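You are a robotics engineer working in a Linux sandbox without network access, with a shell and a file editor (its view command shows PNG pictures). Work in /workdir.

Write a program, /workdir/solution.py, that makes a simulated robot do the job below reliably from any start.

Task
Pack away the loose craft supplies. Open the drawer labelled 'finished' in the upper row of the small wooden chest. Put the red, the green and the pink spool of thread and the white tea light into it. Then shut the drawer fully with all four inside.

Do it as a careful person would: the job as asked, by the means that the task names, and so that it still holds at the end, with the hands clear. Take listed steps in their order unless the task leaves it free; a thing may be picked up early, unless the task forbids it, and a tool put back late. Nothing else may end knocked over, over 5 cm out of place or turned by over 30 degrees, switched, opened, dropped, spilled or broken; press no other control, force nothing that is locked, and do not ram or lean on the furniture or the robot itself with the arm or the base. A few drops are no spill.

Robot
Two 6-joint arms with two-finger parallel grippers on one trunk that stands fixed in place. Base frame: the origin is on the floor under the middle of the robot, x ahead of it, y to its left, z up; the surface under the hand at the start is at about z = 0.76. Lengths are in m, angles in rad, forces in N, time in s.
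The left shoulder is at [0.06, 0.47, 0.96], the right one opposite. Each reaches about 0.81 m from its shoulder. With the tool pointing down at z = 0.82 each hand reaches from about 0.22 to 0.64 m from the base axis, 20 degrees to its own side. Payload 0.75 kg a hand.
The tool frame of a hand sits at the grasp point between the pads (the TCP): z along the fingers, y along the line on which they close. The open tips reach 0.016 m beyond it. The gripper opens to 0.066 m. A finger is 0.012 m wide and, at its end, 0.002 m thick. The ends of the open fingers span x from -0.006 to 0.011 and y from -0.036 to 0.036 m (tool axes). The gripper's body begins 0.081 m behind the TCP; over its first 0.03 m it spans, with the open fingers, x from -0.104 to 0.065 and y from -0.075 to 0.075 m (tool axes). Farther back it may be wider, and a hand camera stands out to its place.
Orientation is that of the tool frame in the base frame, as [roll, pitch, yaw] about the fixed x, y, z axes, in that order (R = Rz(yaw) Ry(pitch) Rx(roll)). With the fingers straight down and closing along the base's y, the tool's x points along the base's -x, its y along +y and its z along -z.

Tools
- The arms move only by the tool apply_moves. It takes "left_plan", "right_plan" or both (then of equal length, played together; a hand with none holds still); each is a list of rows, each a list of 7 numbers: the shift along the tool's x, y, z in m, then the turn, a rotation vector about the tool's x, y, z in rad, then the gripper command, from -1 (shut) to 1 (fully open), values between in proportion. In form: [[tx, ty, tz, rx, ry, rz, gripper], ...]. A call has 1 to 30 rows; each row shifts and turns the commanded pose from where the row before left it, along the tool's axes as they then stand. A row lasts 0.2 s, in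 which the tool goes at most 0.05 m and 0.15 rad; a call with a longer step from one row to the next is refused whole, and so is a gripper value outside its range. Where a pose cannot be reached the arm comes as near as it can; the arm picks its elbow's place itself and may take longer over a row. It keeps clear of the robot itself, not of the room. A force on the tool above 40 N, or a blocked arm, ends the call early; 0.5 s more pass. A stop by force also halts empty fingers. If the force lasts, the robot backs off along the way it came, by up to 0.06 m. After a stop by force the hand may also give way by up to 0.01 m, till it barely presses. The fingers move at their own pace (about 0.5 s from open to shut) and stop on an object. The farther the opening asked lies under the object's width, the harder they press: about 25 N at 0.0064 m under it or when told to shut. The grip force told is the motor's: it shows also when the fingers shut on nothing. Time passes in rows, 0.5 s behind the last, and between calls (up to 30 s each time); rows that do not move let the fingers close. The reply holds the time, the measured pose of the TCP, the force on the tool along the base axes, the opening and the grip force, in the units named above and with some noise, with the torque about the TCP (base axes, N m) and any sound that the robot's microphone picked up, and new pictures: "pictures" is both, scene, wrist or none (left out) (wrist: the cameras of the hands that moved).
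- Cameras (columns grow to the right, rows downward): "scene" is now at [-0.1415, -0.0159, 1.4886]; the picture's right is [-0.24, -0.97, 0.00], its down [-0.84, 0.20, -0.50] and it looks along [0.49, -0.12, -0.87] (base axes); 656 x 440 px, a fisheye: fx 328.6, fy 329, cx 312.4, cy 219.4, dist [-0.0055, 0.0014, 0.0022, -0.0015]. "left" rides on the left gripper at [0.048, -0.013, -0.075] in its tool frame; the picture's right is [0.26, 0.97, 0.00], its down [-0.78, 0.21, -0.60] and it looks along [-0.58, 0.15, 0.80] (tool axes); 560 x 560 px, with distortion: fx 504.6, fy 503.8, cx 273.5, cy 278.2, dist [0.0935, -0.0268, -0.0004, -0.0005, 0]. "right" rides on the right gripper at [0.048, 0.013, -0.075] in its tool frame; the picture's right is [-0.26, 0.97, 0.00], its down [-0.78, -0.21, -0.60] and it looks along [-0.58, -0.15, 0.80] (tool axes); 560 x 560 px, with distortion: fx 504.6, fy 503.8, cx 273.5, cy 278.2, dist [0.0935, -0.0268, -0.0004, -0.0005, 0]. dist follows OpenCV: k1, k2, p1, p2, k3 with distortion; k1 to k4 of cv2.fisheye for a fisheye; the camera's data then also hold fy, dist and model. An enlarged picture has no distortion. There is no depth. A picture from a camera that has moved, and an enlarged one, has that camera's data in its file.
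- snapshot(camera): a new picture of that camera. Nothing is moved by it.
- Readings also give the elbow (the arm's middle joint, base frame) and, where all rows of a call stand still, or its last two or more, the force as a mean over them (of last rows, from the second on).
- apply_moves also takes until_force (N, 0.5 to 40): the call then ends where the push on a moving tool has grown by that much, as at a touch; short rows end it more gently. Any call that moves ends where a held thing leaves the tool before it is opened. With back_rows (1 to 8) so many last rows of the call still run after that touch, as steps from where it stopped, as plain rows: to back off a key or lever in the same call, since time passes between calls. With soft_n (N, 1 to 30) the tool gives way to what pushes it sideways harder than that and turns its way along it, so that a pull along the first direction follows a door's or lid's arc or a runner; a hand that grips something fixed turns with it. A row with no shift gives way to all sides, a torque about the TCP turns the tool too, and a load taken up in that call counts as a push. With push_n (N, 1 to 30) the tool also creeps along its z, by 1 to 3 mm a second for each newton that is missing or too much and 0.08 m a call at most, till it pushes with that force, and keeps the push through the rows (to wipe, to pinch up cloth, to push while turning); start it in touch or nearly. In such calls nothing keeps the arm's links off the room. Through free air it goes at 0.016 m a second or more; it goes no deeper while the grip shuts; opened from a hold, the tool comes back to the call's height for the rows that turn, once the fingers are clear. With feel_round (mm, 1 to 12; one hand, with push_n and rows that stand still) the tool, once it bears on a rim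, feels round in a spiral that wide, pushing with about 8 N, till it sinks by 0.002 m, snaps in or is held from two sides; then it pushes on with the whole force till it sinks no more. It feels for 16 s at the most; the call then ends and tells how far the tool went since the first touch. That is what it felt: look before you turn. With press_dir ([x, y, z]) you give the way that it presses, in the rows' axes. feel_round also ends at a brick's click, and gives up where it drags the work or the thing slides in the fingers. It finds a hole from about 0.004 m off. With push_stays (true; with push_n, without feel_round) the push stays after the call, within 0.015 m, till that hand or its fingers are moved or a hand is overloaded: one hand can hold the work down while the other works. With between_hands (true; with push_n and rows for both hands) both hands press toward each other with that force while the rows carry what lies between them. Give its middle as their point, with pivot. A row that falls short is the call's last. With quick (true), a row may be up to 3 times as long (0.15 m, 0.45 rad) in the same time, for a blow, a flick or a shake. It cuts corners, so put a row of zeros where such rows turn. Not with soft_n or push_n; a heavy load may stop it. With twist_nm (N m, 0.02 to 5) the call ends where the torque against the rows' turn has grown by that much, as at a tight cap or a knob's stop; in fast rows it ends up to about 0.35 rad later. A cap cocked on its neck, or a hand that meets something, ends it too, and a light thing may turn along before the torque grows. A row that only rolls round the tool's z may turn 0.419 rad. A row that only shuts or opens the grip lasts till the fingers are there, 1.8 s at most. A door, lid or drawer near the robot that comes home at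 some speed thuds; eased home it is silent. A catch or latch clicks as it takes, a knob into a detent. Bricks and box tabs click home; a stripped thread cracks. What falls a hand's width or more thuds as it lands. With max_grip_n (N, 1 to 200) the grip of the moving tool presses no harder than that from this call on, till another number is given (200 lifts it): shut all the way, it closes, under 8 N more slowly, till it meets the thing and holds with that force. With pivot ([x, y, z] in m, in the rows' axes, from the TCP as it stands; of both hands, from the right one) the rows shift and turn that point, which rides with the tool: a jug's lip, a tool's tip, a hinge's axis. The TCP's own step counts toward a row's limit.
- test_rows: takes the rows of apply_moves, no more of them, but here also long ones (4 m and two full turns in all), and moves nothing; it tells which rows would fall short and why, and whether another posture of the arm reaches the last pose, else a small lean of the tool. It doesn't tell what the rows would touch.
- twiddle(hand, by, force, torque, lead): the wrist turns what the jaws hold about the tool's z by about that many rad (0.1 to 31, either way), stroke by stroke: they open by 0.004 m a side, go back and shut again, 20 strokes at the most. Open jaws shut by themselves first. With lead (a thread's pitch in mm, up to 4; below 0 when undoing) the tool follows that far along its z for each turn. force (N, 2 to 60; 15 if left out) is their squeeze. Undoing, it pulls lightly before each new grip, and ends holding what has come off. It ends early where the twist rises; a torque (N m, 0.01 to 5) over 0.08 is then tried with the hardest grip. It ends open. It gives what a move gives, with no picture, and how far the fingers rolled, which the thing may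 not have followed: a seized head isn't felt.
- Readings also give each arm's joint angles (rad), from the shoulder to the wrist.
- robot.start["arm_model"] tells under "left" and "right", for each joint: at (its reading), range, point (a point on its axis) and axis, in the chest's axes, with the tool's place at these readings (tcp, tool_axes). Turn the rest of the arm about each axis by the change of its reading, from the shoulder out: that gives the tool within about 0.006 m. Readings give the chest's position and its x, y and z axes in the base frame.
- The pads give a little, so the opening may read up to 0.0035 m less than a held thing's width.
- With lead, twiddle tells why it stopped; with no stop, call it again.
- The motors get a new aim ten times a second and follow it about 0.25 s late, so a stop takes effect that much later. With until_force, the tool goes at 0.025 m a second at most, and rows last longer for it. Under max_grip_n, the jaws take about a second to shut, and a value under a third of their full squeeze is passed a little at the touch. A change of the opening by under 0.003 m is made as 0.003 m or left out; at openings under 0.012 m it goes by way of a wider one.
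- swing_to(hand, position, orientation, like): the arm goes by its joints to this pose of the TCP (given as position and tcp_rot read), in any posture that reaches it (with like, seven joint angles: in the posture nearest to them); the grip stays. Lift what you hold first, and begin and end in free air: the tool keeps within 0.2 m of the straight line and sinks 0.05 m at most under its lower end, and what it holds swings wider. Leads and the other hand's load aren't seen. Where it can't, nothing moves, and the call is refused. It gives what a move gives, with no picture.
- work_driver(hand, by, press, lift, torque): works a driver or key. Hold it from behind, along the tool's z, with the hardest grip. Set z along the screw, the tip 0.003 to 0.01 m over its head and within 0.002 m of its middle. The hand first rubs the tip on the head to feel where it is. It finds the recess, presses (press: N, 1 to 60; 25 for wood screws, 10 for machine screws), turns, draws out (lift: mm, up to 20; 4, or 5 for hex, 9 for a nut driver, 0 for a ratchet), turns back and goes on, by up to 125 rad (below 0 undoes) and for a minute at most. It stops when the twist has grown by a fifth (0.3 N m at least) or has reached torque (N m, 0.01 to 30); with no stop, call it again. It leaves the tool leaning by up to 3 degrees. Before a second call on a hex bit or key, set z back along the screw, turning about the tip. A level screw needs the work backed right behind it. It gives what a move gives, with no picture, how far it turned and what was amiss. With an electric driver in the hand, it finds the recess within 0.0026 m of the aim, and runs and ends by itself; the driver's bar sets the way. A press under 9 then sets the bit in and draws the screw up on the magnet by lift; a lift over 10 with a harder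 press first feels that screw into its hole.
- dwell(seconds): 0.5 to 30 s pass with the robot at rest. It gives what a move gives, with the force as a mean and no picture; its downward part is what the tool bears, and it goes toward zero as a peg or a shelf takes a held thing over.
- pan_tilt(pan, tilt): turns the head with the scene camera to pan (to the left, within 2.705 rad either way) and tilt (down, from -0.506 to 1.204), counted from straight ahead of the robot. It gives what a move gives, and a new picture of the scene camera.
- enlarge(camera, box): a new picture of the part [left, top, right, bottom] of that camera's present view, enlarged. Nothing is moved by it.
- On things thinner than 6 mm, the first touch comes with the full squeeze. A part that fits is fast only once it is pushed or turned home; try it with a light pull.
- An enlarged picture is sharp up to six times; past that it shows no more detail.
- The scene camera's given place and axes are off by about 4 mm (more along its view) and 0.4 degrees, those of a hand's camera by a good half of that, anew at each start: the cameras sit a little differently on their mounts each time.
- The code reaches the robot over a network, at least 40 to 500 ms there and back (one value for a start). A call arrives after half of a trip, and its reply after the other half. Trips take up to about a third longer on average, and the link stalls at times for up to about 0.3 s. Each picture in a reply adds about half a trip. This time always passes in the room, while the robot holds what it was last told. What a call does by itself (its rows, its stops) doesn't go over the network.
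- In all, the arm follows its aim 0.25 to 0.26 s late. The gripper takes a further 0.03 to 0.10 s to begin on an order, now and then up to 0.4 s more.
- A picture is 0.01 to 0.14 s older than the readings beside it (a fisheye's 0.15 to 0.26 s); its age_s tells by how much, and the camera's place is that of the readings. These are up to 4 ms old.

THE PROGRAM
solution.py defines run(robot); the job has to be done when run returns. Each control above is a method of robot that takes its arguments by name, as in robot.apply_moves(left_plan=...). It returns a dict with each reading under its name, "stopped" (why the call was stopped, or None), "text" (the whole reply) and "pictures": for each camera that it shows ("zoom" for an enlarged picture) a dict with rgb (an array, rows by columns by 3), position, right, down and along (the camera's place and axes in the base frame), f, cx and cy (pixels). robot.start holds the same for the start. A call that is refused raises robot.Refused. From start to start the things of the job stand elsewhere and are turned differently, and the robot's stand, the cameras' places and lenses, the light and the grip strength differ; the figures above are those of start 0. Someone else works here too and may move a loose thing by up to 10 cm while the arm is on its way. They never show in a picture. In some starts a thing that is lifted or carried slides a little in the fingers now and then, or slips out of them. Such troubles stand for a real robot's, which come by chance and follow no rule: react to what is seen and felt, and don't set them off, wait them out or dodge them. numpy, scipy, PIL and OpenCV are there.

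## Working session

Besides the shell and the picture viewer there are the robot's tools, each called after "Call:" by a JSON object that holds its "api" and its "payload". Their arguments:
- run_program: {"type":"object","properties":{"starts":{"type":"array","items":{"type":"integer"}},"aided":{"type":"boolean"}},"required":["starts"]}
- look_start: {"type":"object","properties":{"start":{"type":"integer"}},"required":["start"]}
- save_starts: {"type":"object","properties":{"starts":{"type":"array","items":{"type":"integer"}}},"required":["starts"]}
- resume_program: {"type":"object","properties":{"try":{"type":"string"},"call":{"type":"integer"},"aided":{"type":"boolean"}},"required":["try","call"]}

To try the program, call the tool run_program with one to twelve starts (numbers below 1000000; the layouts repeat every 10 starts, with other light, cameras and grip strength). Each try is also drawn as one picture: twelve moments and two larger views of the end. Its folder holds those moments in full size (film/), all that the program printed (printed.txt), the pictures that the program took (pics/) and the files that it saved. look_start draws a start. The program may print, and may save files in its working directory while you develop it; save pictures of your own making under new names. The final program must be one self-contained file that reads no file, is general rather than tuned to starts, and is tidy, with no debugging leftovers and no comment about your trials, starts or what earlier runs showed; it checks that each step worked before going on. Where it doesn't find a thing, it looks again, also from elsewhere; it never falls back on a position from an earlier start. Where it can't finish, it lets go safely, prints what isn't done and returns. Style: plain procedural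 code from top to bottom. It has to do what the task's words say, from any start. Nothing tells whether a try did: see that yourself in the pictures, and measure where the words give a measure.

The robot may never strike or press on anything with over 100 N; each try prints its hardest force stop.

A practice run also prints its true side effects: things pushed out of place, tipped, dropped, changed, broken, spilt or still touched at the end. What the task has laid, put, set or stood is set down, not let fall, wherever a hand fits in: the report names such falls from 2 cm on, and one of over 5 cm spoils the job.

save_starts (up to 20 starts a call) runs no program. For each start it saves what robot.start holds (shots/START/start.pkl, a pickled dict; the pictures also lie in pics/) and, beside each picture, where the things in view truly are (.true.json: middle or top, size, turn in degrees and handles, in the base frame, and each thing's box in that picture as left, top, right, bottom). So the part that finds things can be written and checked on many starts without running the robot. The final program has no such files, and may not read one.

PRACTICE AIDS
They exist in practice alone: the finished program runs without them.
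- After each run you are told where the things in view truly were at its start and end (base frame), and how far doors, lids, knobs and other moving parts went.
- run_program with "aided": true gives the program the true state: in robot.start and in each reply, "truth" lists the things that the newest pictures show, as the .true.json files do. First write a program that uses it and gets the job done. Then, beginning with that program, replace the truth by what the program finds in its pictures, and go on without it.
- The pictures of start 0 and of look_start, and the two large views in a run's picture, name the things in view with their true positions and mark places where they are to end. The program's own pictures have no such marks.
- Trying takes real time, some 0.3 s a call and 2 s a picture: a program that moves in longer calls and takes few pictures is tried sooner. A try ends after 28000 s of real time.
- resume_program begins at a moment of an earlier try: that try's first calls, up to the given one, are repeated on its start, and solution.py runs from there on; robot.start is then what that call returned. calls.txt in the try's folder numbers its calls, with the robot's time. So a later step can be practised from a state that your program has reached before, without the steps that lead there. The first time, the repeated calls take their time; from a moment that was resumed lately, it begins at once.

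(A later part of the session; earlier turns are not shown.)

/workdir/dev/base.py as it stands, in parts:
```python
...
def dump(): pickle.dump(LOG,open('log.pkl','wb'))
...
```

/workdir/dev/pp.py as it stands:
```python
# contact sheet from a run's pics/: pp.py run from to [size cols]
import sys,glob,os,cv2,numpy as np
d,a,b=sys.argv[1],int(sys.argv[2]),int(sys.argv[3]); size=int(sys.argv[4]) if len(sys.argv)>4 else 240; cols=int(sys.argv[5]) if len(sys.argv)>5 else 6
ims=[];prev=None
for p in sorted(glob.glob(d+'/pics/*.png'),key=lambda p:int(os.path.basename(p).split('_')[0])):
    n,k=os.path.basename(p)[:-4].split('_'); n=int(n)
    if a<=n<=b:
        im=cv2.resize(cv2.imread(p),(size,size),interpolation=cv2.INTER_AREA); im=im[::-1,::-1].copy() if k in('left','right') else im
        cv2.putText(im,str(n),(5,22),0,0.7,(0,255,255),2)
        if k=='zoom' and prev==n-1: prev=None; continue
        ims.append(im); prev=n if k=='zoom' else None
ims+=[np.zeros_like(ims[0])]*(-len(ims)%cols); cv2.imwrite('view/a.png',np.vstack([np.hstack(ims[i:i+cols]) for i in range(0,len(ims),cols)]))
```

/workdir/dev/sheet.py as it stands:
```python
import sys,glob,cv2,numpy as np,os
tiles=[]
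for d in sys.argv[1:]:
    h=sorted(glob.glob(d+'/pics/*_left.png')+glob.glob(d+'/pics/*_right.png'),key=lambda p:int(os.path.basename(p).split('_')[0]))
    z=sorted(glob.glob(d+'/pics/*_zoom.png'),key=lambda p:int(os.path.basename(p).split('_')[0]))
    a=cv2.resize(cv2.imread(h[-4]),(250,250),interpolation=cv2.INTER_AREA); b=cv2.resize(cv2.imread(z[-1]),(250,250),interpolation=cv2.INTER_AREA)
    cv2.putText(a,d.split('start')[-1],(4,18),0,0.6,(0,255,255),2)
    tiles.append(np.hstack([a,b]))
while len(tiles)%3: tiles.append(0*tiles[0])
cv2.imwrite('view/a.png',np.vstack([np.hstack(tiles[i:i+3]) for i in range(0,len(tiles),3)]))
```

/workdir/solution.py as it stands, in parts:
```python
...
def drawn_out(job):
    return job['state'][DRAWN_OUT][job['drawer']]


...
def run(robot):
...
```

View /workdir/view/a.png

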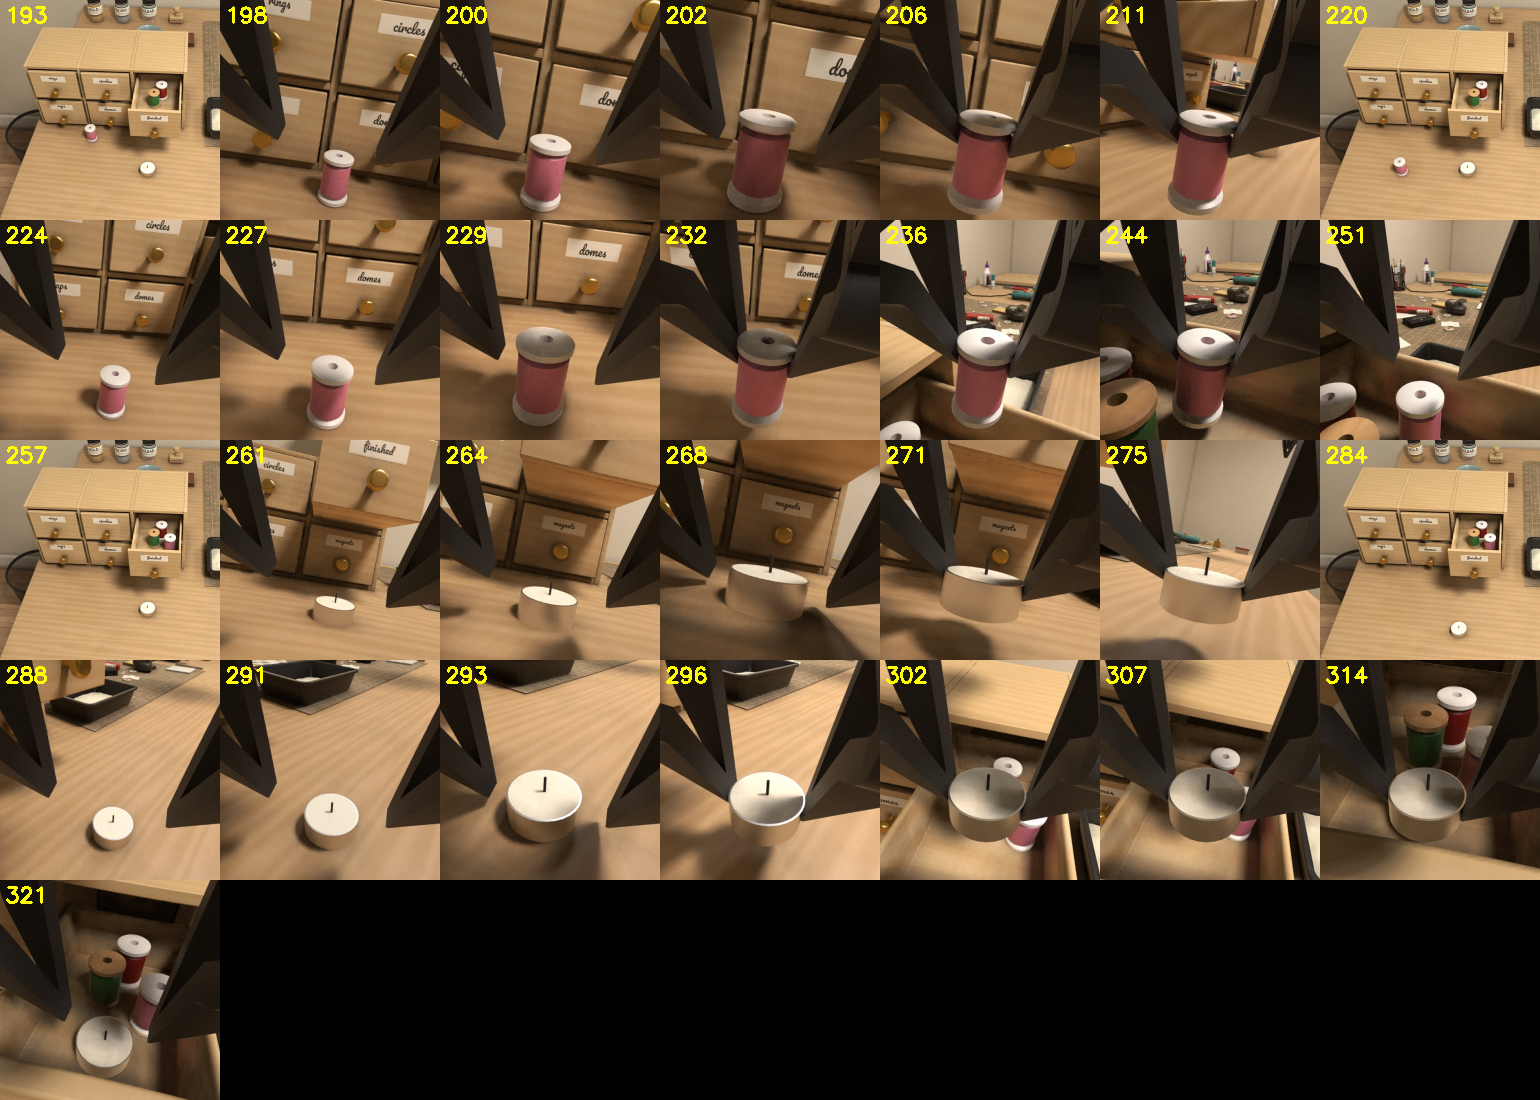

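Call:
{"api": "run_program", "payload": {"starts": [1710,2711,3712,4713,5714,6715,7716,8717,9718,10719,11723,12728]}}

```text
start 1710: the program ran to its end; ended at 358 s after 233 calls; force stops 0; side effects: none; picture: runs/026_start1710/film.png
truly, at the start (base frame, m): finished drawer middle [0.612, 0.006, 0.891], slid to 0.0005 (shut 0.0, open 0.12); thread spool middle [0.309, -0.06, 0.781], turned -96.0 degrees; thread spool middle [0.354, -0.112, 0.781], turned -109.0 degrees; thread spool middle [0.374, 0.179, 0.781], turned 6.0 degrees; tea light middle [0.457, 0.264, 0.772], turned -61.0 degrees
truly, at the end (base frame, m): finished drawer middle [0.612, 0.007, 0.891], slid to -0.0 (shut 0.0, open 0.12); rings drawer middle [0.611, 0.263, 0.891], slid to 0.0013 (shut 0.0, open 0.12)
truly, parts that move: finished drawer slides from 0 (shut) to 120 (open) mm: 0.5 at the start, -0 to 120 on the way, -0 at the end; rings drawer slides from 0 (shut) to 120 (open) mm: 1.4 at the start, 1.3 to 1.4 on the way, 1.3 at the end; circles drawer slides from 0 (shut) to 120 (open) mm: 1 at the start, 1 to 1 on the way, 1 at the end; domes drawer slides from 0 (shut) to 120 (open) mm: 0 at the start, 0 to 0 on the way, 0 at the end; caps drawer slides from 0 (shut) to 120 (open) mm: 0.2 at the start, 0.1 to 0.2 on the way, 0.1 at the end; magnets drawer slides from 0 (shut) to 120 (open) mm: 0.1 at the start, 0.1 to 0.3 on the way, 0.3 at the end
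Done: the three spools and the tea light are in the drawer, and it is shut.

start 2711: the program ran to its end; ended at 599 s after 373 calls; force stops 0; side effects: none; picture: runs/026_start2711/film.png
truly, at the start (base frame, m): finished drawer middle [0.612, 0.056, 0.891], slid to 0.0005 (shut 0.0, open 0.12); thread spool middle [0.472, -0.141, 0.781], turned 49.0 degrees; thread spool middle [0.453, -0.089, 0.781], turned -154.0 degrees; thread spool middle [0.507, 0.234, 0.781], turned 72.0 degrees; tea light middle [0.407, 0.075, 0.772], turned 35.0 degrees
truly, at the end (base frame, m): finished drawer middle [0.612, 0.056, 0.891], slid to -0.0 (shut 0.0, open 0.12); rings drawer middle [0.61, 0.312, 0.891], slid to 0.0014 (shut 0.0, open 0.12)
truly, parts that move: finished drawer slides from 0 (shut) to 120 (open) mm: 0.5 at the start, -0 to 120 on the way, -0 at the end; rings drawer slides from 0 (shut) to 120 (open) mm: 1.4 at the start, 1.4 to 1.4 on the way, 1.4 at the end; circles drawer slides from 0 (shut) to 120 (open) mm: 1 at the start, 1 to 1 on the way, 1 at the end; domes drawer slides from 0 (shut) to 120 (open) mm: 0 at the start, 0 to 0 on the way, 0 at the end; caps drawer slides from 0 (shut) to 120 (open) mm: 0.2 at the start, 0.2 to 0.2 on the way, 0.2 at the end; magnets drawer slides from 0 (shut) to 120 (open) mm: 0.1 at the start, 0.1 to 0.1 on the way, 0.1 at the end
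Done: the three spools and the tea light are in the drawer, and it is shut.

start 3712: the program ran to its end; ended at 449 s after 287 calls; force stops 0; side effects: none; picture: runs/026_start3712/film.png
truly, at the start (base frame, m): finished drawer middle [0.612, 0.056, 0.891], slid to 0.0005 (shut 0.0, open 0.12); thread spool middle [0.41, -0.063, 0.781], turned 70.0 degrees; thread spool middle [0.4, -0.123, 0.781], turned 76.0 degrees; thread spool middle [0.429, 0.23, 0.781], turned -131.0 degrees; tea light middle [0.389, 0.084, 0.772], turned -12.0 degrees
truly, at the end (base frame, m): finished drawer middle [0.612, 0.057, 0.891], slid to -0.0 (shut 0.0, open 0.12); rings drawer middle [0.61, 0.313, 0.891], slid to 0.0014 (shut 0.0, open 0.12)
truly, parts that move: finished drawer slides from 0 (shut) to 120 (open) mm: 0.5 at the start, -0 to 120 on the way, -0 at the end; rings drawer slides from 0 (shut) to 120 (open) mm: 1.4 at the start, 1.4 to 1.4 on the way, 1.4 at the end; circles drawer slides from 0 (shut) to 120 (open) mm: 1 at the start, 1 to 1 on the way, 1 at the end; domes drawer slides from 0 (shut) to 120 (open) mm: 0 at the start, 0 to 0 on the way, 0 at the end; caps drawer slides from 0 (shut) to 120 (open) mm: 0.2 at the start, 0.2 to 0.2 on the way, 0.2 at the end; magnets drawer slides from 0 (shut) to 120 (open) mm: 0.1 at the start, 0.1 to 0.1 on the way, 0.1 at the end
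Done: the three spools and the tea light are in the drawer, and it is shut.

start 4713: the program ran to its end; ended at 442 s after 262 calls; force stops 0; side effects: none; picture: runs/026_start4713/film.png
truly, at the start (base frame, m): finished drawer middle [0.612, 0.056, 0.891], slid to 0.0005 (shut 0.0, open 0.12); thread spool middle [0.479, -0.083, 0.781], turned -2.0 degrees; thread spool middle [0.464, -0.006, 0.781], turned 64.0 degrees; thread spool middle [0.288, 0.278, 0.781], turned -18.0 degrees; tea light middle [0.355, 0.135, 0.772], turned -138.0 degrees; circles drawer middle [0.611, 0.184, 0.891], slid to 0.001 (shut 0.0, open 0.12)
truly, at the end (base frame, m): finished drawer middle [0.611, 0.057, 0.891], slid to -0.0 (shut 0.0, open 0.12); thread spool middle [0.632, 0.026, 0.893], turned -14.0 degrees; rings drawer middle [0.61, 0.313, 0.891], slid to 0.0014 (shut 0.0, open 0.12)
truly, parts that move: finished drawer slides from 0 (shut) to 120 (open) mm: 0.5 at the start, -0 to 120 on the way, -0 at the end; circles drawer slides from 0 (shut) to 120 (open) mm: 1 at the start, 1 to 1 on the way, 1 at the end; rings drawer slides from 0 (shut) to 120 (open) mm: 1.4 at the start, 1.4 to 1.4 on the way, 1.4 at the end; domes drawer slides from 0 (shut) to 120 (open) mm: 0 at the start, 0 to 0 on the way, 0 at the end; caps drawer slides from 0 (shut) to 120 (open) mm: 0.2 at the start, 0.2 to 0.2 on the way, 0.2 at the end; magnets drawer slides from 0 (shut) to 120 (open) mm: 0.1 at the start, 0.1 to 0.1 on the way, 0.1 at the end
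Done: the three spools and the tea light are in the drawer, and it is shut.

start 5714: the program ran to its end; ended at 397 s after 233 calls; force stops 0; side effects: none; picture: runs/026_start5714/film.png
truly, at the start (base frame, m): finished drawer middle [0.612, 0.056, 0.891], slid to 0.0005 (shut 0.0, open 0.12); thread spool middle [0.415, 0.012, 0.781], turned 109.0 degrees; thread spool middle [0.337, -0.133, 0.781], turned -171.0 degrees; thread spool middle [0.391, 0.265, 0.781], turned -79.0 degrees; tea light middle [0.337, 0.243, 0.772], turned 170.0 degrees
truly, at the end (base frame, m): finished drawer middle [0.612, 0.056, 0.891], slid to -0.0 (shut 0.0, open 0.12); thread spool middle [0.644, 0.065, 0.893], turned -117.0 degrees; rings drawer middle [0.61, 0.312, 0.891], slid to 0.0014 (shut 0.0, open 0.12)
truly, parts that move: finished drawer slides from 0 (shut) to 120 (open) mm: 0.5 at the start, -0 to 120 on the way, -0 at the end; rings drawer slides from 0 (shut) to 120 (open) mm: 1.4 at the start, 1.4 to 1.4 on the way, 1.4 at the end; circles drawer slides from 0 (shut) to 120 (open) mm: 1 at the start, 1 to 1 on the way, 1 at the end; domes drawer slides from 0 (shut) to 120 (open) mm: 0 at the start, 0 to 0 on the way, 0 at the end; magnets drawer slides from 0 (shut) to 120 (open) mm: 0.1 at the start, 0.1 to 0.1 on the way, 0.1 at the end; caps drawer slides from 0 (shut) to 120 (open) mm: 0.2 at the start, 0.2 to 0.2 on the way, 0.2 at the end
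Done: the three spools and the tea light are in the drawer, and it is shut.

start 6715: the program ran to its end; ended at 345 s after 210 calls; force stops 0; side effects: none; picture: runs/026_start6715/film.png
truly, at the start (base frame, m): finished drawer middle [0.612, 0.056, 0.891], slid to 0.0005 (shut 0.0, open 0.12); thread spool middle [0.4, -0.056, 0.781], turned -47.0 degrees; thread spool middle [0.322, -0.132, 0.781], turned 141.0 degrees; thread spool middle [0.302, 0.185, 0.781], turned -115.0 degrees; tea light middle [0.379, 0.174, 0.772], turned -87.0 degrees
truly, at the end (base frame, m): finished drawer middle [0.611, 0.057, 0.891], slid to -0.0 (shut 0.0, open 0.12); rings drawer middle [0.61, 0.313, 0.891], slid to 0.0014 (shut 0.0, open 0.12)
truly, parts that move: finished drawer slides from 0 (shut) to 120 (open) mm: 0.5 at the start, -0 to 120 on the way, -0 at the end; rings drawer slides from 0 (shut) to 120 (open) mm: 1.4 at the start, 1.4 to 1.4 on the way, 1.4 at the end; circles drawer slides from 0 (shut) to 120 (open) mm: 1 at the start, 1 to 1 on the way, 1 at the end; domes drawer slides from 0 (shut) to 120 (open) mm: 0 at the start, 0 to 0 on the way, 0 at the end; caps drawer slides from 0 (shut) to 120 (open) mm: 0.2 at the start, 0.2 to 0.2 on the way, 0.2 at the end; magnets drawer slides from 0 (shut) to 120 (open) mm: 0.1 at the start, 0.1 to 0.3 on the way, 0.3 at the end
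Done: the three spools and the tea light are in the drawer, and it is shut.

start 7716: the program ran to its end; ended at 495 s after 281 calls; force stops 0; side effects: none; picture: runs/026_start7716/film.png
truly, at the start (base frame, m): finished drawer middle [0.612, 0.106, 0.891], slid to 0.0005 (shut 0.0, open 0.12); thread spool middle [0.387, -0.121, 0.781], turned -133.0 degrees; thread spool middle [0.358, 0.094, 0.781], turned 15.0 degrees; thread spool middle [0.449, 0.416, 0.781], turned 76.0 degrees; tea light middle [0.496, 0.262, 0.772], turned -65.0 degrees; circles drawer middle [0.611, 0.234, 0.891], slid to 0.001 (shut 0.0, open 0.12)
truly, at the end (base frame, m): finished drawer middle [0.611, 0.107, 0.891], slid to -0.0 (shut 0.0, open 0.12); thread spool middle [0.648, 0.113, 0.893], turned 70.0 degrees; rings drawer middle [0.61, 0.363, 0.891], slid to 0.0016 (shut 0.0, open 0.12); circles drawer middle [0.61, 0.235, 0.891], slid to 0.0011 (shut 0.0, open 0.12)
truly, parts that move: finished drawer slides from 0 (shut) to 120 (open) mm: 0.5 at the start, -0 to 120 on the way, -0 at the end; circles drawer slides from 0 (shut) to 120 (open) mm: 1 at the start, 1 to 1.1 on the way, 1.1 at the end; rings drawer slides from 0 (shut) to 120 (open) mm: 1.4 at the start, 1.4 to 1.6 on the way, 1.6 at the end; domes drawer slides from 0 (shut) to 120 (open) mm: 0 at the start, 0 to 0 on the way, 0 at the end; caps drawer slides from 0 (shut) to 120 (open) mm: 0.2 at the start, 0.2 to 0.2 on the way, 0.2 at the end; magnets drawer slides from 0 (shut) to 120 (open) mm: 0.1 at the start, 0.1 to 0.1 on the way, 0.1 at the end
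Done: the three spools and the tea light are in the drawer, and it is shut.

start 8717: the program ran to its end; ended at 534 s after 276 calls; force stops 0; side effects: none; picture: runs/026_start8717/film.png
truly, at the start (base frame, m): finished drawer middle [0.612, 0.056, 0.891], slid to 0.0005 (shut 0.0, open 0.12); thread spool middle [0.368, -0.184, 0.781], turned -145.0 degrees; thread spool middle [0.366, -0.005, 0.781], turned 149.0 degrees; thread spool middle [0.415, 0.344, 0.781], turned -60.0 degrees; tea light middle [0.457, 0.1, 0.772], turned -164.0 degrees
truly, at the end (base frame, m): finished drawer middle [0.611, 0.057, 0.891], slid to -0.0 (shut 0.0, open 0.12); thread spool middle [0.645, 0.067, 0.893], turned -180.0 degrees; rings drawer middle [0.61, 0.313, 0.891], slid to 0.0014 (shut 0.0, open 0.12)
truly, parts that move: finished drawer slides from 0 (shut) to 120 (open) mm: 0.5 at the start, -0 to 120 on the way, -0 at the end; rings drawer slides from 0 (shut) to 120 (open) mm: 1.4 at the start, 1.4 to 1.4 on the way, 1.4 at the end; circles drawer slides from 0 (shut) to 120 (open) mm: 1 at the start, 1 to 1 on the way, 1 at the end; domes drawer slides from 0 (shut) to 120 (open) mm: 0 at the start, 0 to 0 on the way, 0 at the end; caps drawer slides from 0 (shut) to 120 (open) mm: 0.2 at the start, 0.2 to 0.2 on the way, 0.2 at the end; magnets drawer slides from 0 (shut) to 120 (open) mm: 0.1 at the start, 0.1 to 0.2 on the way, 0.2 at the end
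Done: the three spools and the tea light are in the drawer, and it is shut.

start 9718: the program ran to its end; ended at 490 s after 260 calls; force stops 0; side effects: none; picture: runs/026_start9718/film.png
truly, at the start (base frame, m): finished drawer middle [0.612, 0.056, 0.891], slid to 0.0005 (shut 0.0, open 0.12); thread spool middle [0.479, -0.176, 0.781], turned 81.0 degrees; thread spool middle [0.3, -0.235, 0.781], turned -117.0 degrees; thread spool middle [0.364, 0.372, 0.781], turned -110.0 degrees; tea light middle [0.425, 0.195, 0.772], turned -78.0 degrees
truly, at the end (base frame, m): finished drawer middle [0.612, 0.056, 0.891], slid to -0.0 (shut 0.0, open 0.12); rings drawer middle [0.61, 0.312, 0.891], slid to 0.0014 (shut 0.0, open 0.12)
truly, parts that move: finished drawer slides from 0 (shut) to 120 (open) mm: 0.5 at the start, -0 to 120 on the way, -0 at the end; rings drawer slides from 0 (shut) to 120 (open) mm: 1.4 at the start, 1.4 to 1.4 on the way, 1.4 at the end; circles drawer slides from 0 (shut) to 120 (open) mm: 1 at the start, 1 to 1 on the way, 1 at the end; domes drawer slides from 0 (shut) to 120 (open) mm: 0 at the start, 0 to 0 on the way, 0 at the end; caps drawer slides from 0 (shut) to 120 (open) mm: 0.2 at the start, 0.2 to 0.2 on the way, 0.2 at the end; magnets drawer slides from 0 (shut) to 120 (open) mm: 0.1 at the start, 0.1 to 0.1 on the way, 0.1 at the end
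Done: the three spools and the tea light are in the drawer, and it is shut.

start 10719: the program ran to its end; ended at 442 s after 251 calls; force stops 0; side effects: none; picture: runs/026_start10719/film.png
truly, at the start (base frame, m): finished drawer middle [0.612, 0.006, 0.891], slid to 0.0005 (shut 0.0, open 0.12); thread spool middle [0.315, -0.08, 0.781], turned -91.0 degrees; thread spool middle [0.366, -0.266, 0.781], turned 40.0 degrees; thread spool middle [0.322, 0.24, 0.781], turned 158.0 degrees; tea light middle [0.356, 0.005, 0.772], turned 70.0 degrees
truly, at the end (base frame, m): finished drawer middle [0.612, 0.006, 0.891], slid to -0.0 (shut 0.0, open 0.12); rings drawer middle [0.61, 0.262, 0.891], slid to 0.0014 (shut 0.0, open 0.12)
truly, parts that move: finished drawer slides from 0 (shut) to 120 (open) mm: 0.5 at the start, -0 to 120 on the way, -0 at the end; circles drawer slides from 0 (shut) to 120 (open) mm: 1 at the start, 1 to 1 on the way, 1 at the end; rings drawer slides from 0 (shut) to 120 (open) mm: 1.4 at the start, 1.4 to 1.4 on the way, 1.4 at the end; domes drawer slides from 0 (shut) to 120 (open) mm: 0 at the start, 0 to 0 on the way, 0 at the end; magnets drawer slides from 0 (shut) to 120 (open) mm: 0.1 at the start, 0.1 to 0.1 on the way, 0.1 at the end; caps drawer slides from 0 (shut) to 120 (open) mm: 0.2 at the start, 0.2 to 0.2 on the way, 0.2 at the end
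Done: the three spools and the tea light are in the drawer, and it is shut.

start 11723: the program ran to its end; ended at 446 s after 266 calls; force stops 0; side effects: none; picture: runs/026_start11723/film.png
truly, at the start (base frame, m): finished drawer middle [0.612, 0.056, 0.891], slid to 0.0005 (shut 0.0, open 0.12); thread spool middle [0.479, -0.083, 0.781], turned -2.0 degrees; thread spool middle [0.464, -0.006, 0.781], turned 64.0 degrees; thread spool middle [0.288, 0.278, 0.781], turned -18.0 degrees; tea light middle [0.355, 0.135, 0.772], turned -138.0 degrees
truly, at the end (base frame, m): finished drawer middle [0.612, 0.056, 0.891], slid to -0.0 (shut 0.0, open 0.12); rings drawer middle [0.61, 0.312, 0.891], slid to 0.0014 (shut 0.0, open 0.12)
truly, parts that move: finished drawer slides from 0 (shut) to 120 (open) mm: 0.5 at the start, -0 to 120 on the way, -0 at the end; rings drawer slides from 0 (shut) to 120 (open) mm: 1.4 at the start, 1.4 to 1.4 on the way, 1.4 at the end; circles drawer slides from 0 (shut) to 120 (open) mm: 1 at the start, 1 to 1 on the way, 1 at the end; domes drawer slides from 0 (shut) to 120 (open) mm: 0 at the start, 0 to 0 on the way, 0 at the end; caps drawer slides from 0 (shut) to 120 (open) mm: 0.2 at the start, 0.2 to 0.2 on the way, 0.2 at the end; magnets drawer slides from 0 (shut) to 120 (open) mm: 0.1 at the start, 0.1 to 0.1 on the way, 0.1 at the end
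Done: the three spools and the tea light are in the drawer, and it is shut.

start 12728: the program ran to its end; ended at 427 s after 257 calls; force stops 0; side effects: none; picture: runs/026_start12728/film.png
truly, at the start (base frame, m): finished drawer middle [0.612, 0.056, 0.891], slid to 0.0005 (shut 0.0, open 0.12); thread spool middle [0.479, -0.176, 0.781], turned 81.0 degrees; thread spool middle [0.3, -0.235, 0.781], turned -117.0 degrees; thread spool middle [0.364, 0.372, 0.781], turned -110.0 degrees; tea light middle [0.425, 0.195, 0.772], turned -78.0 degrees
truly, at the end (base frame, m): finished drawer middle [0.612, 0.056, 0.891], slid to -0.0 (shut 0.0, open 0.12); thread spool middle [0.649, 0.06, 0.893], turned -36.0 degrees; rings drawer middle [0.61, 0.312, 0.891], slid to 0.0014 (shut 0.0, open 0.12)
truly, parts that move: finished drawer slides from 0 (shut) to 120 (open) mm: 0.5 at the start, -0 to 120 on the way, -0 at the end; rings drawer slides from 0 (shut) to 120 (open) mm: 1.4 at the start, 1.4 to 1.4 on the way, 1.4 at the end; circles drawer slides from 0 (shut) to 120 (open) mm: 1 at the start, 1 to 1 on the way, 1 at the end; domes drawer slides from 0 (shut) to 120 (open) mm: 0 at the start, 0 to 0 on the way, 0 at the end; magnets drawer slides from 0 (shut) to 120 (open) mm: 0.1 at the start, 0.1 to 0.1 on the way, 0.1 at the end; caps drawer slides from 0 (shut) to 120 (open) mm: 0.2 at the start, 0.2 to 0.2 on the way, 0.2 at the end
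Done: the three spools and the tea light are in the drawer, and it is shut.
```

```bash
cd /workdir && python3 dev/sheet.py $(ls -d runs/026_start* | sort -t t -k3 -n); cat runs/026_start*/printed.txt | sort | uniq -c
```

```text
     12 Done: the three spools and the tea light are in the drawer, and it is shut.
```

View /workdir/view/a.png

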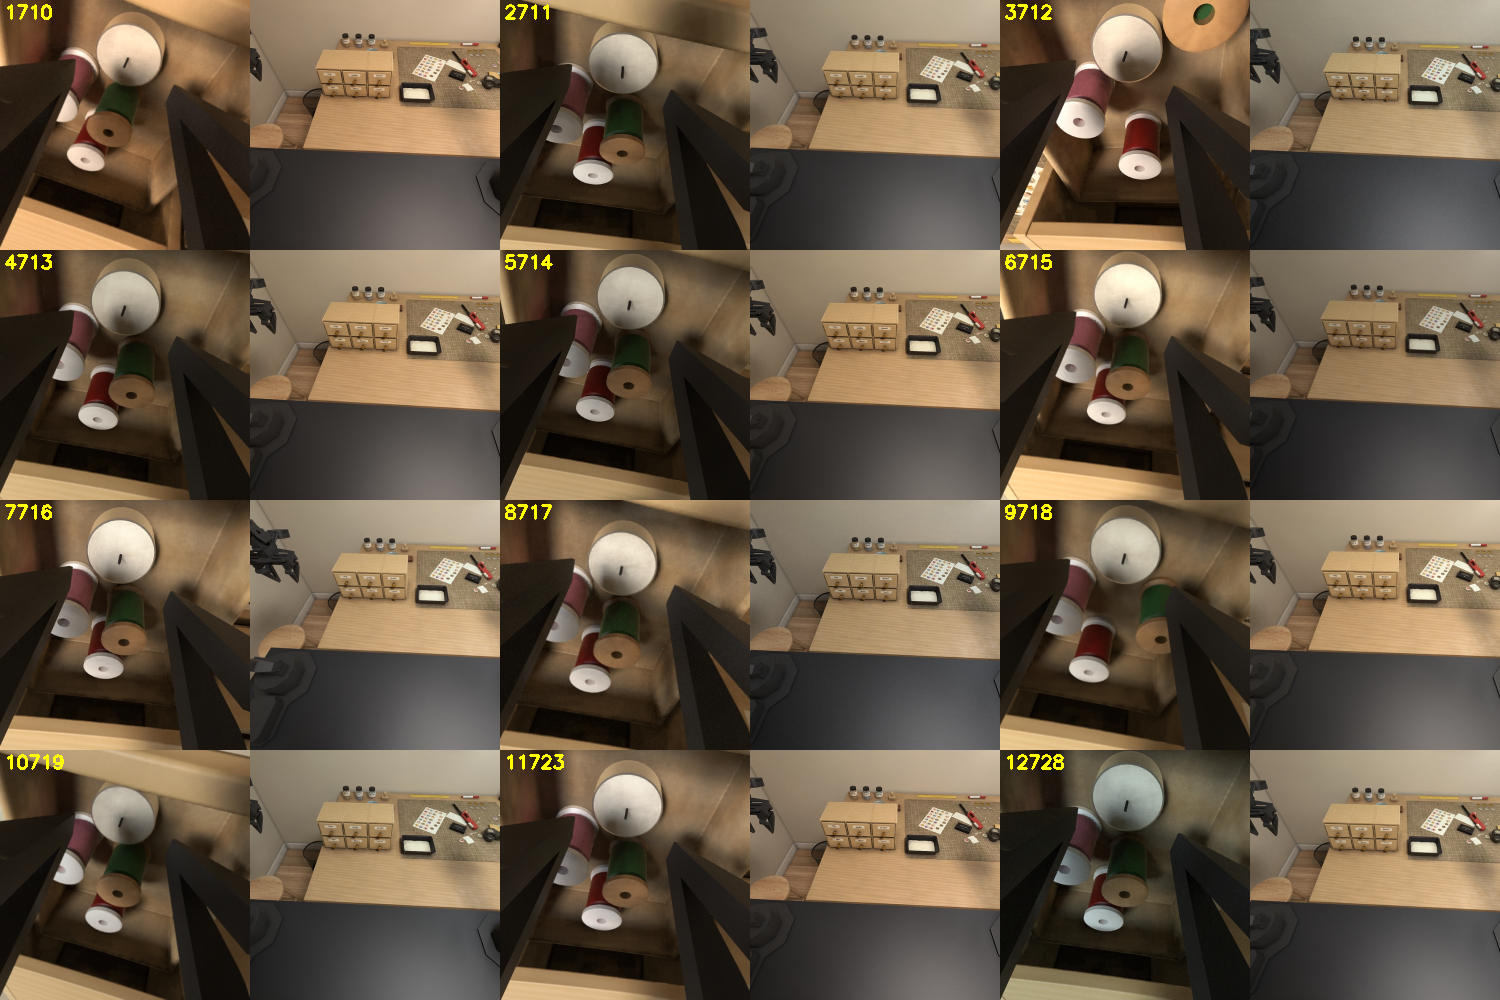

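```bash
cd /workdir && ls runs/026_start3712/pics | grep png | sed 's/.png//' | tr '\n' ' '; python3 dev/pp.py runs/026_start3712 110 300 200 8
```

```text
000_left 000_right 000_scene 002_scene 003_zoom 004_zoom 005_zoom 006_zoom 007_zoom 008_zoom 009_zoom 013_left 015_left 018_left 020_left 023_zoom 024_zoom 028_left 032_left 044_left 047_zoom 048_zoom 052_left 054_left 057_left 060_left 067_left 078_left 091_left 098_zoom 099_zoom 103_left 105_left 107_left 111_left 118_left 128_left 137_left 143_zoom 144_zoom 147_left 149_left 152_left 155_left 161_left 169_left 177_left 183_zoom 184_zoom 188_left 192_left 194_left 199_left 201_left 210_zoom 211_zoom 214_left 216_left 218_left 222_left 228_left 249_left 251_left 261_left 264_left 266_zoom 267_zoom 270_left 273_left 275_left 278_left 284_left 295_left 302_left 308_zoom 309_zoom 312_left 316_left 323_left 325_zoom 326_zoom 
```

View /workdir/view/a.png

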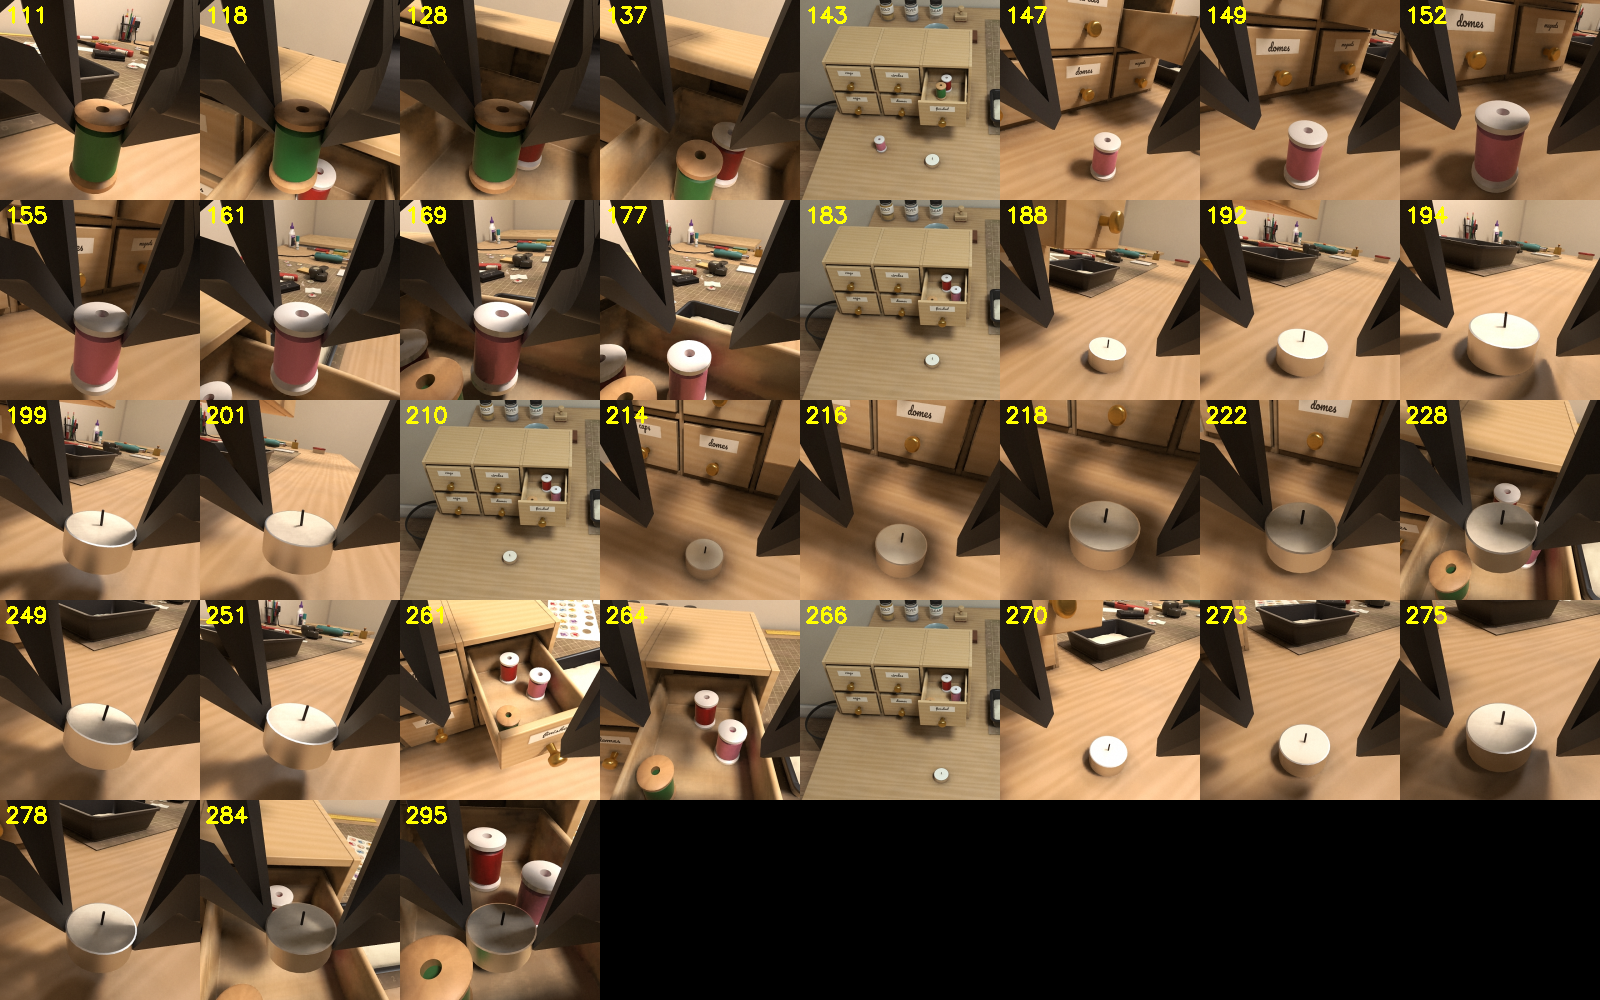

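```bash
cd /workdir && python3 dev/pp.py runs/026_start9718 150 290 200 8; ls runs/026_start9718/pics | grep png | sed 's/.png//' | tr '\n' ' '; cat > /tmp/mv.py <<'E'
import sys,pickle,numpy as np,glob,os
for d in sorted(glob.glob('/workdir/runs/0[012]*_start*')):
    if not os.path.exists(d+'/log.pkl') or not d.split('/')[-1][:3] in sys.argv[1:]: continue
    L=pickle.load(open(d+'/log.pkl','rb'))
    print(d.split('/')[-1],len(L),[k for k in L[5][2].get('truth',[{}])[0]] if d.endswith('500') else '')
E
python3 /tmp/mv.py 022 | head -3; cat dev/fin.py
```

```text
000_left 000_right 000_scene 002_scene 003_zoom 004_zoom 005_zoom 006_zoom 007_zoom 008_zoom 009_zoom 014_left 016_left 019_left 022_left 025_zoom 026_zoom 030_left 033_left 044_left 047_zoom 048_zoom 052_right 054_right 057_right 059_right 063_right 066_right 069_right 073_right 075_right 086_zoom 087_zoom 091_left 093_left 095_left 099_left 106_left 123_left 134_left 140_zoom 141_zoom 144_right 146_right 149_right 152_right 154_right 163_zoom 164_zoom 167_left 169_left 172_left 175_left 181_left 189_left 197_left 203_zoom 204_zoom 207_left 209_left 211_left 215_left 219_left 229_left 237_left 243_zoom 244_zoom 247_left 251_left 253_left 256_left 261_left 269_left 276_left 282_zoom 283_zoom 286_left 290_left 297_left 299_zoom 300_zoom 022_start500 210 ['name', 'centre', 'handles', 'moves', 'axis', 'now', 'shut_open']
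022_start501 315 
022_start502 317 
# last true state of each thing seen with the drawer open, and drawer/chest disturbances
import sys,pickle,numpy as np
for d in sys.argv[1:]:
    L=pickle.load(open(d+'/log.pkl','rb')); last=None; ch=[]
    for i,(m,kw,o) in enumerate(L):
        T=o.get('truth',[]); D=[t for t in T if t['name']=='finished drawer']
        if D and o.get('pictures'):
            c=np.array(D[0]['centre'])+[D[0]['now'],0,0]
            if not ch or np.abs(c-ch[-1][1]).max()>0.0008: ch.append((i,c))
            th=[t for t in T if t['name'] in('thread spool','tea light') and t['centre'][2]>0.86]
            if len(th)==4 and D[0]['now']>0.1 and all(t['centre'][2]<0.9 for t in th): last=(i,[(int((t['centre'][0]-D[0]['centre'][0]+0.058)*1000),int((t['centre'][1]-D[0]['centre'][1])*1000),t['tilt']) for t in th])
    print(d[-8:],last,'chest',[(i,np.round((c-ch[0][1])[:2]*1000).astype(int).tolist()) for i,c in ch[1:]])
```

View /workdir/view/a.png

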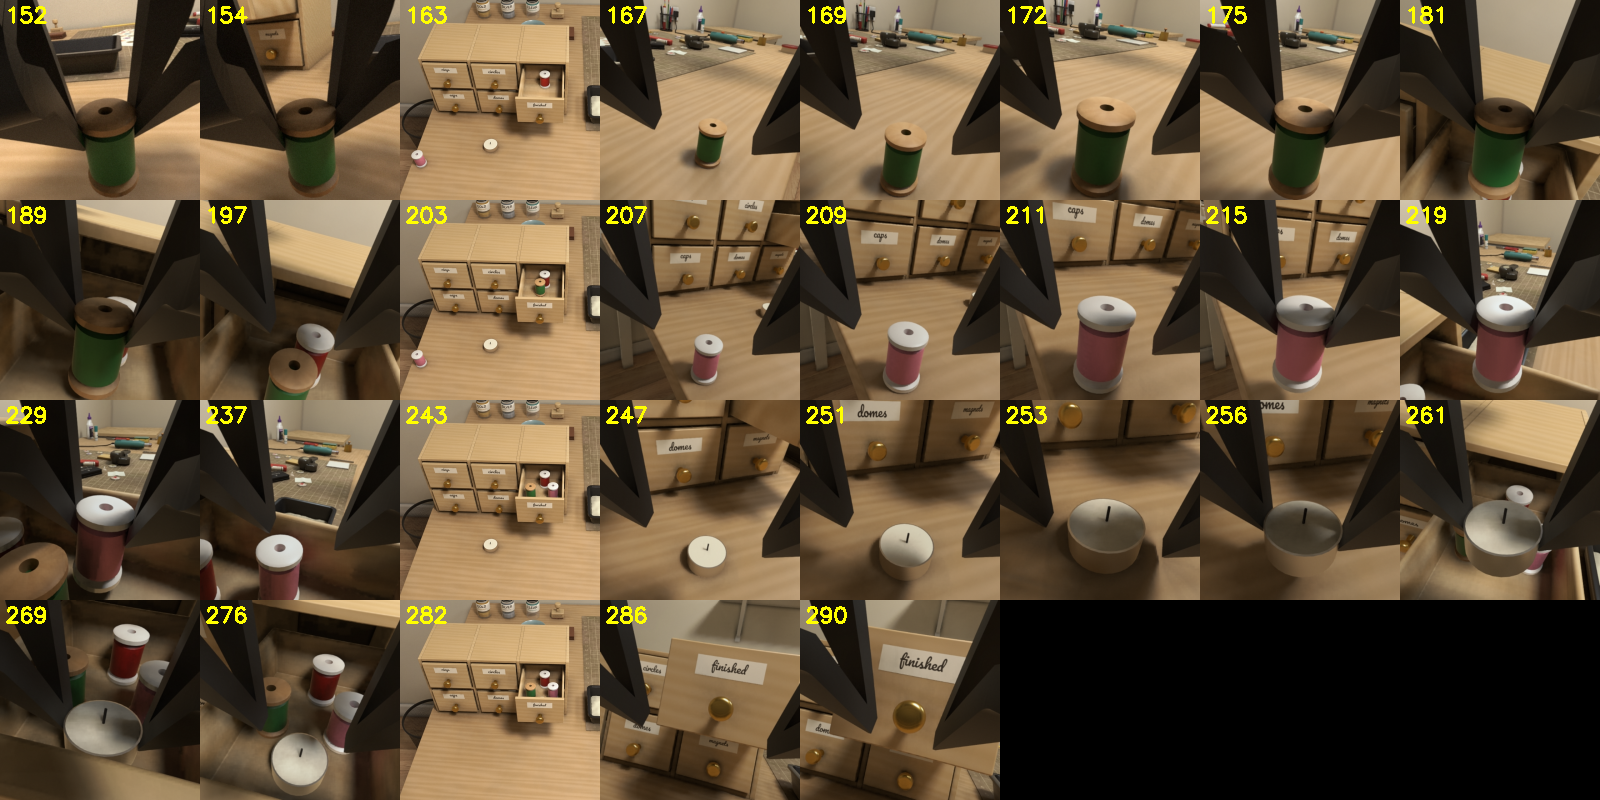

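```bash
cd /workdir && cat dev/rp.py dev/load.py; ls -d runs/02[1-4]* | tr '\n' ' '
```

```text
# replay a run with its own solution.py; pickle the job at each fetch/plan call number given
import os,sys,pickle,copy
os.environ['REPLAY']='1'
d=sys.argv[1]; wanted=[int(a) for a in sys.argv[2:]]
exec(compile(open(d+'/solution.py').read(),'prog','exec'))
class Done(Exception): pass
class Replay:
    Refused=KeyError
    def __init__(s,d): s.L=pickle.load(open(d+'/log.pkl','rb')); s.start=s.L[0][2]; s.i=0
    def __getattr__(s,name):
        def call(**kw):
            if s.i in wanted:
                job=_STATE['job']; out[s.i]=copy.deepcopy({k:v for k,v in job.items() if k!='robot'})
                if len(out)==len(wanted): raise Done('all')
            s.i+=1
            if s.i>=len(s.L) or s.L[s.i][0]!=name or ('pictures' in kw)!=('pictures' in s.L[s.i][1]): raise Done(f'diverged at {s.i}')
            return s.L[s.i][2]
        return call
out={}
try: run(Replay(d))
except Done as e: print(e)
pickle.dump(out,open('/tmp/jobs_%s.pkl'%d[-3:],'wb')); print(list(out))
# exec this for offline work: program + dev helpers
import glob,os,pickle,sys,time
os.environ['REPLAY']='1'
exec(compile(''.join(open(f).read() for f in sorted(glob.glob('/workdir/src/[0-9]*.py')))+open('/workdir/dev/devlib.py').read(),'prog','exec'))
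def draw_fit(f,size=None):
    n,rgb,hid,loops,pts,found,hit=f; im=rgb[...,::-1].copy(); im[hid>0]=im[hid>0]*0.7+[50,0,0]
    for q in loops.reshape(-1,2): cv2.circle(im,tuple(np.int32(np.clip(q,-1e4,1e4)*16)),12,(255,128,0),-1,cv2.LINE_AA,4)
    for q,g,h in zip(pts,found,hit):
        if g: cv2.circle(im,tuple(np.int32(q*16)),20,(0,255,0) if h else (0,0,255),-1,cv2.LINE_AA,4)
    cv2.putText(im,str(n),(5,25),0,0.8,(0,255,255),2)
    return cv2.resize(im,(size,size),interpolation=cv2.INTER_AREA) if size else im
def sheet(ims,cols,out='view/a.png'):
    ims=list(ims); ims+=[np.zeros_like(ims[0])]*(-len(ims)%cols); cv2.imwrite(out,np.vstack([np.hstack(ims[i:i+cols]) for i in range(0,len(ims),cols)]))
class Done(Exception): pass
class Replay:
    Refused=KeyError
    def __init__(s,d): s.L=pickle.load(open(d+'/log.pkl','rb')); s.start=s.L[0][2]; s.i=0
    def __getattr__(s,name):
        def call(**kw):
            s.i+=1
            if s.i>=len(s.L) or s.L[s.i][0]!=name or ('pictures' in kw)!=('pictures' in s.L[s.i][1]): raise Done(f'diverged at {s.i}')
            return s.L[s.i][2]
        return call
def replay(d):
    _NOTES.clear(); _FITS.clear(); _LOG.clear(); _STATE['calls']=0; r=Replay(d)
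    try: run(r)
    except Done as e: print(e)
    return r
runs/021_start341 runs/021_start342 runs/021_start350 runs/021_start353 runs/021_start354 runs/021_start355 runs/021_start356 runs/021_start357 runs/021_start358 runs/021_start359 runs/022_start500 runs/022_start501 runs/022_start502 runs/022_start503 runs/022_start504 runs/022_start505 runs/022_start506 runs/022_start507 runs/022_start508 runs/022_start509 runs/022_start518 runs/022_start521 runs/023_start510 runs/023_start512 runs/023_start514 runs/023_start515 runs/023_start516 runs/023_start517 runs/023_start519 runs/023_start524 runs/024_start512 
```

```bash
cd /workdir && cat > dev/surveys.py <<'E'
# replay runs with their own solution.py and pickle the job after each survey with things in the open drawer
import os,sys,pickle,copy
os.environ['REPLAY']='1'
d=sys.argv[1]
exec(compile(open(d+'/solution.py').read(),'prog','exec'))
class Done(Exception): pass
class Replay:
    Refused=KeyError
    def __init__(s,d): s.L=pickle.load(open(d+'/log.pkl','rb')); s.start=s.L[0][2]; s.i=0
    def __getattr__(s,name):
        def call(**kw):
            s.i+=1
            if s.i>=len(s.L) or s.L[s.i][0]!=name or ('pictures' in kw)!=('pictures' in s.L[s.i][1]): raise Done(f'diverged at {s.i}')
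            return s.L[s.i][2]
        return call
out=[]; R=Replay(d); _sv=survey
def survey(job):
    _sv(job)
    if job['stowed'] and drawn_out(job)>0.1:
        out.append((R.i,copy.deepcopy({k:v for k,v in job.items() if k not in('robot','head')}),R.L[R.i][2].get('truth',[])+R.L[R.i-1][2].get('truth',[])))
try: run(R)
except Done as e: print(e)
pickle.dump(out,open('/tmp/sv_%s.pkl'%d.split('/')[-1],'wb')); print(d,len(out))
E
time (ls -d runs/022_* runs/021_start35[0-5] runs/023_start51[0-6] | xargs -P 2 -n 1 python3 dev/surveys.py 2>&1 | grep -v -e Done -e slipped | tr '\n' ';')
```

```text
runs/021_start350 3;Not finished. Not in the drawer: pink spool;runs/021_start353 10;runs/021_start354 5;runs/022_start500 4;runs/021_start355 8;runs/022_start501 8;runs/022_start502 6;runs/022_start504 5;runs/022_start503 6;runs/022_start505 5;runs/022_start506 5;runs/022_start507 4;runs/022_start508 6;runs/022_start509 5;runs/022_start518 5;runs/022_start521 8;runs/023_start510 7;runs/023_start514 4;Trouble: there is no free place for the white tea light.;Not finished. Not in the drawer: white tea light;runs/023_start512 7;runs/023_start515 5;runs/023_start516 7;
real	3m20.021s
user	6m18.097s
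sys	0m8.888s
```

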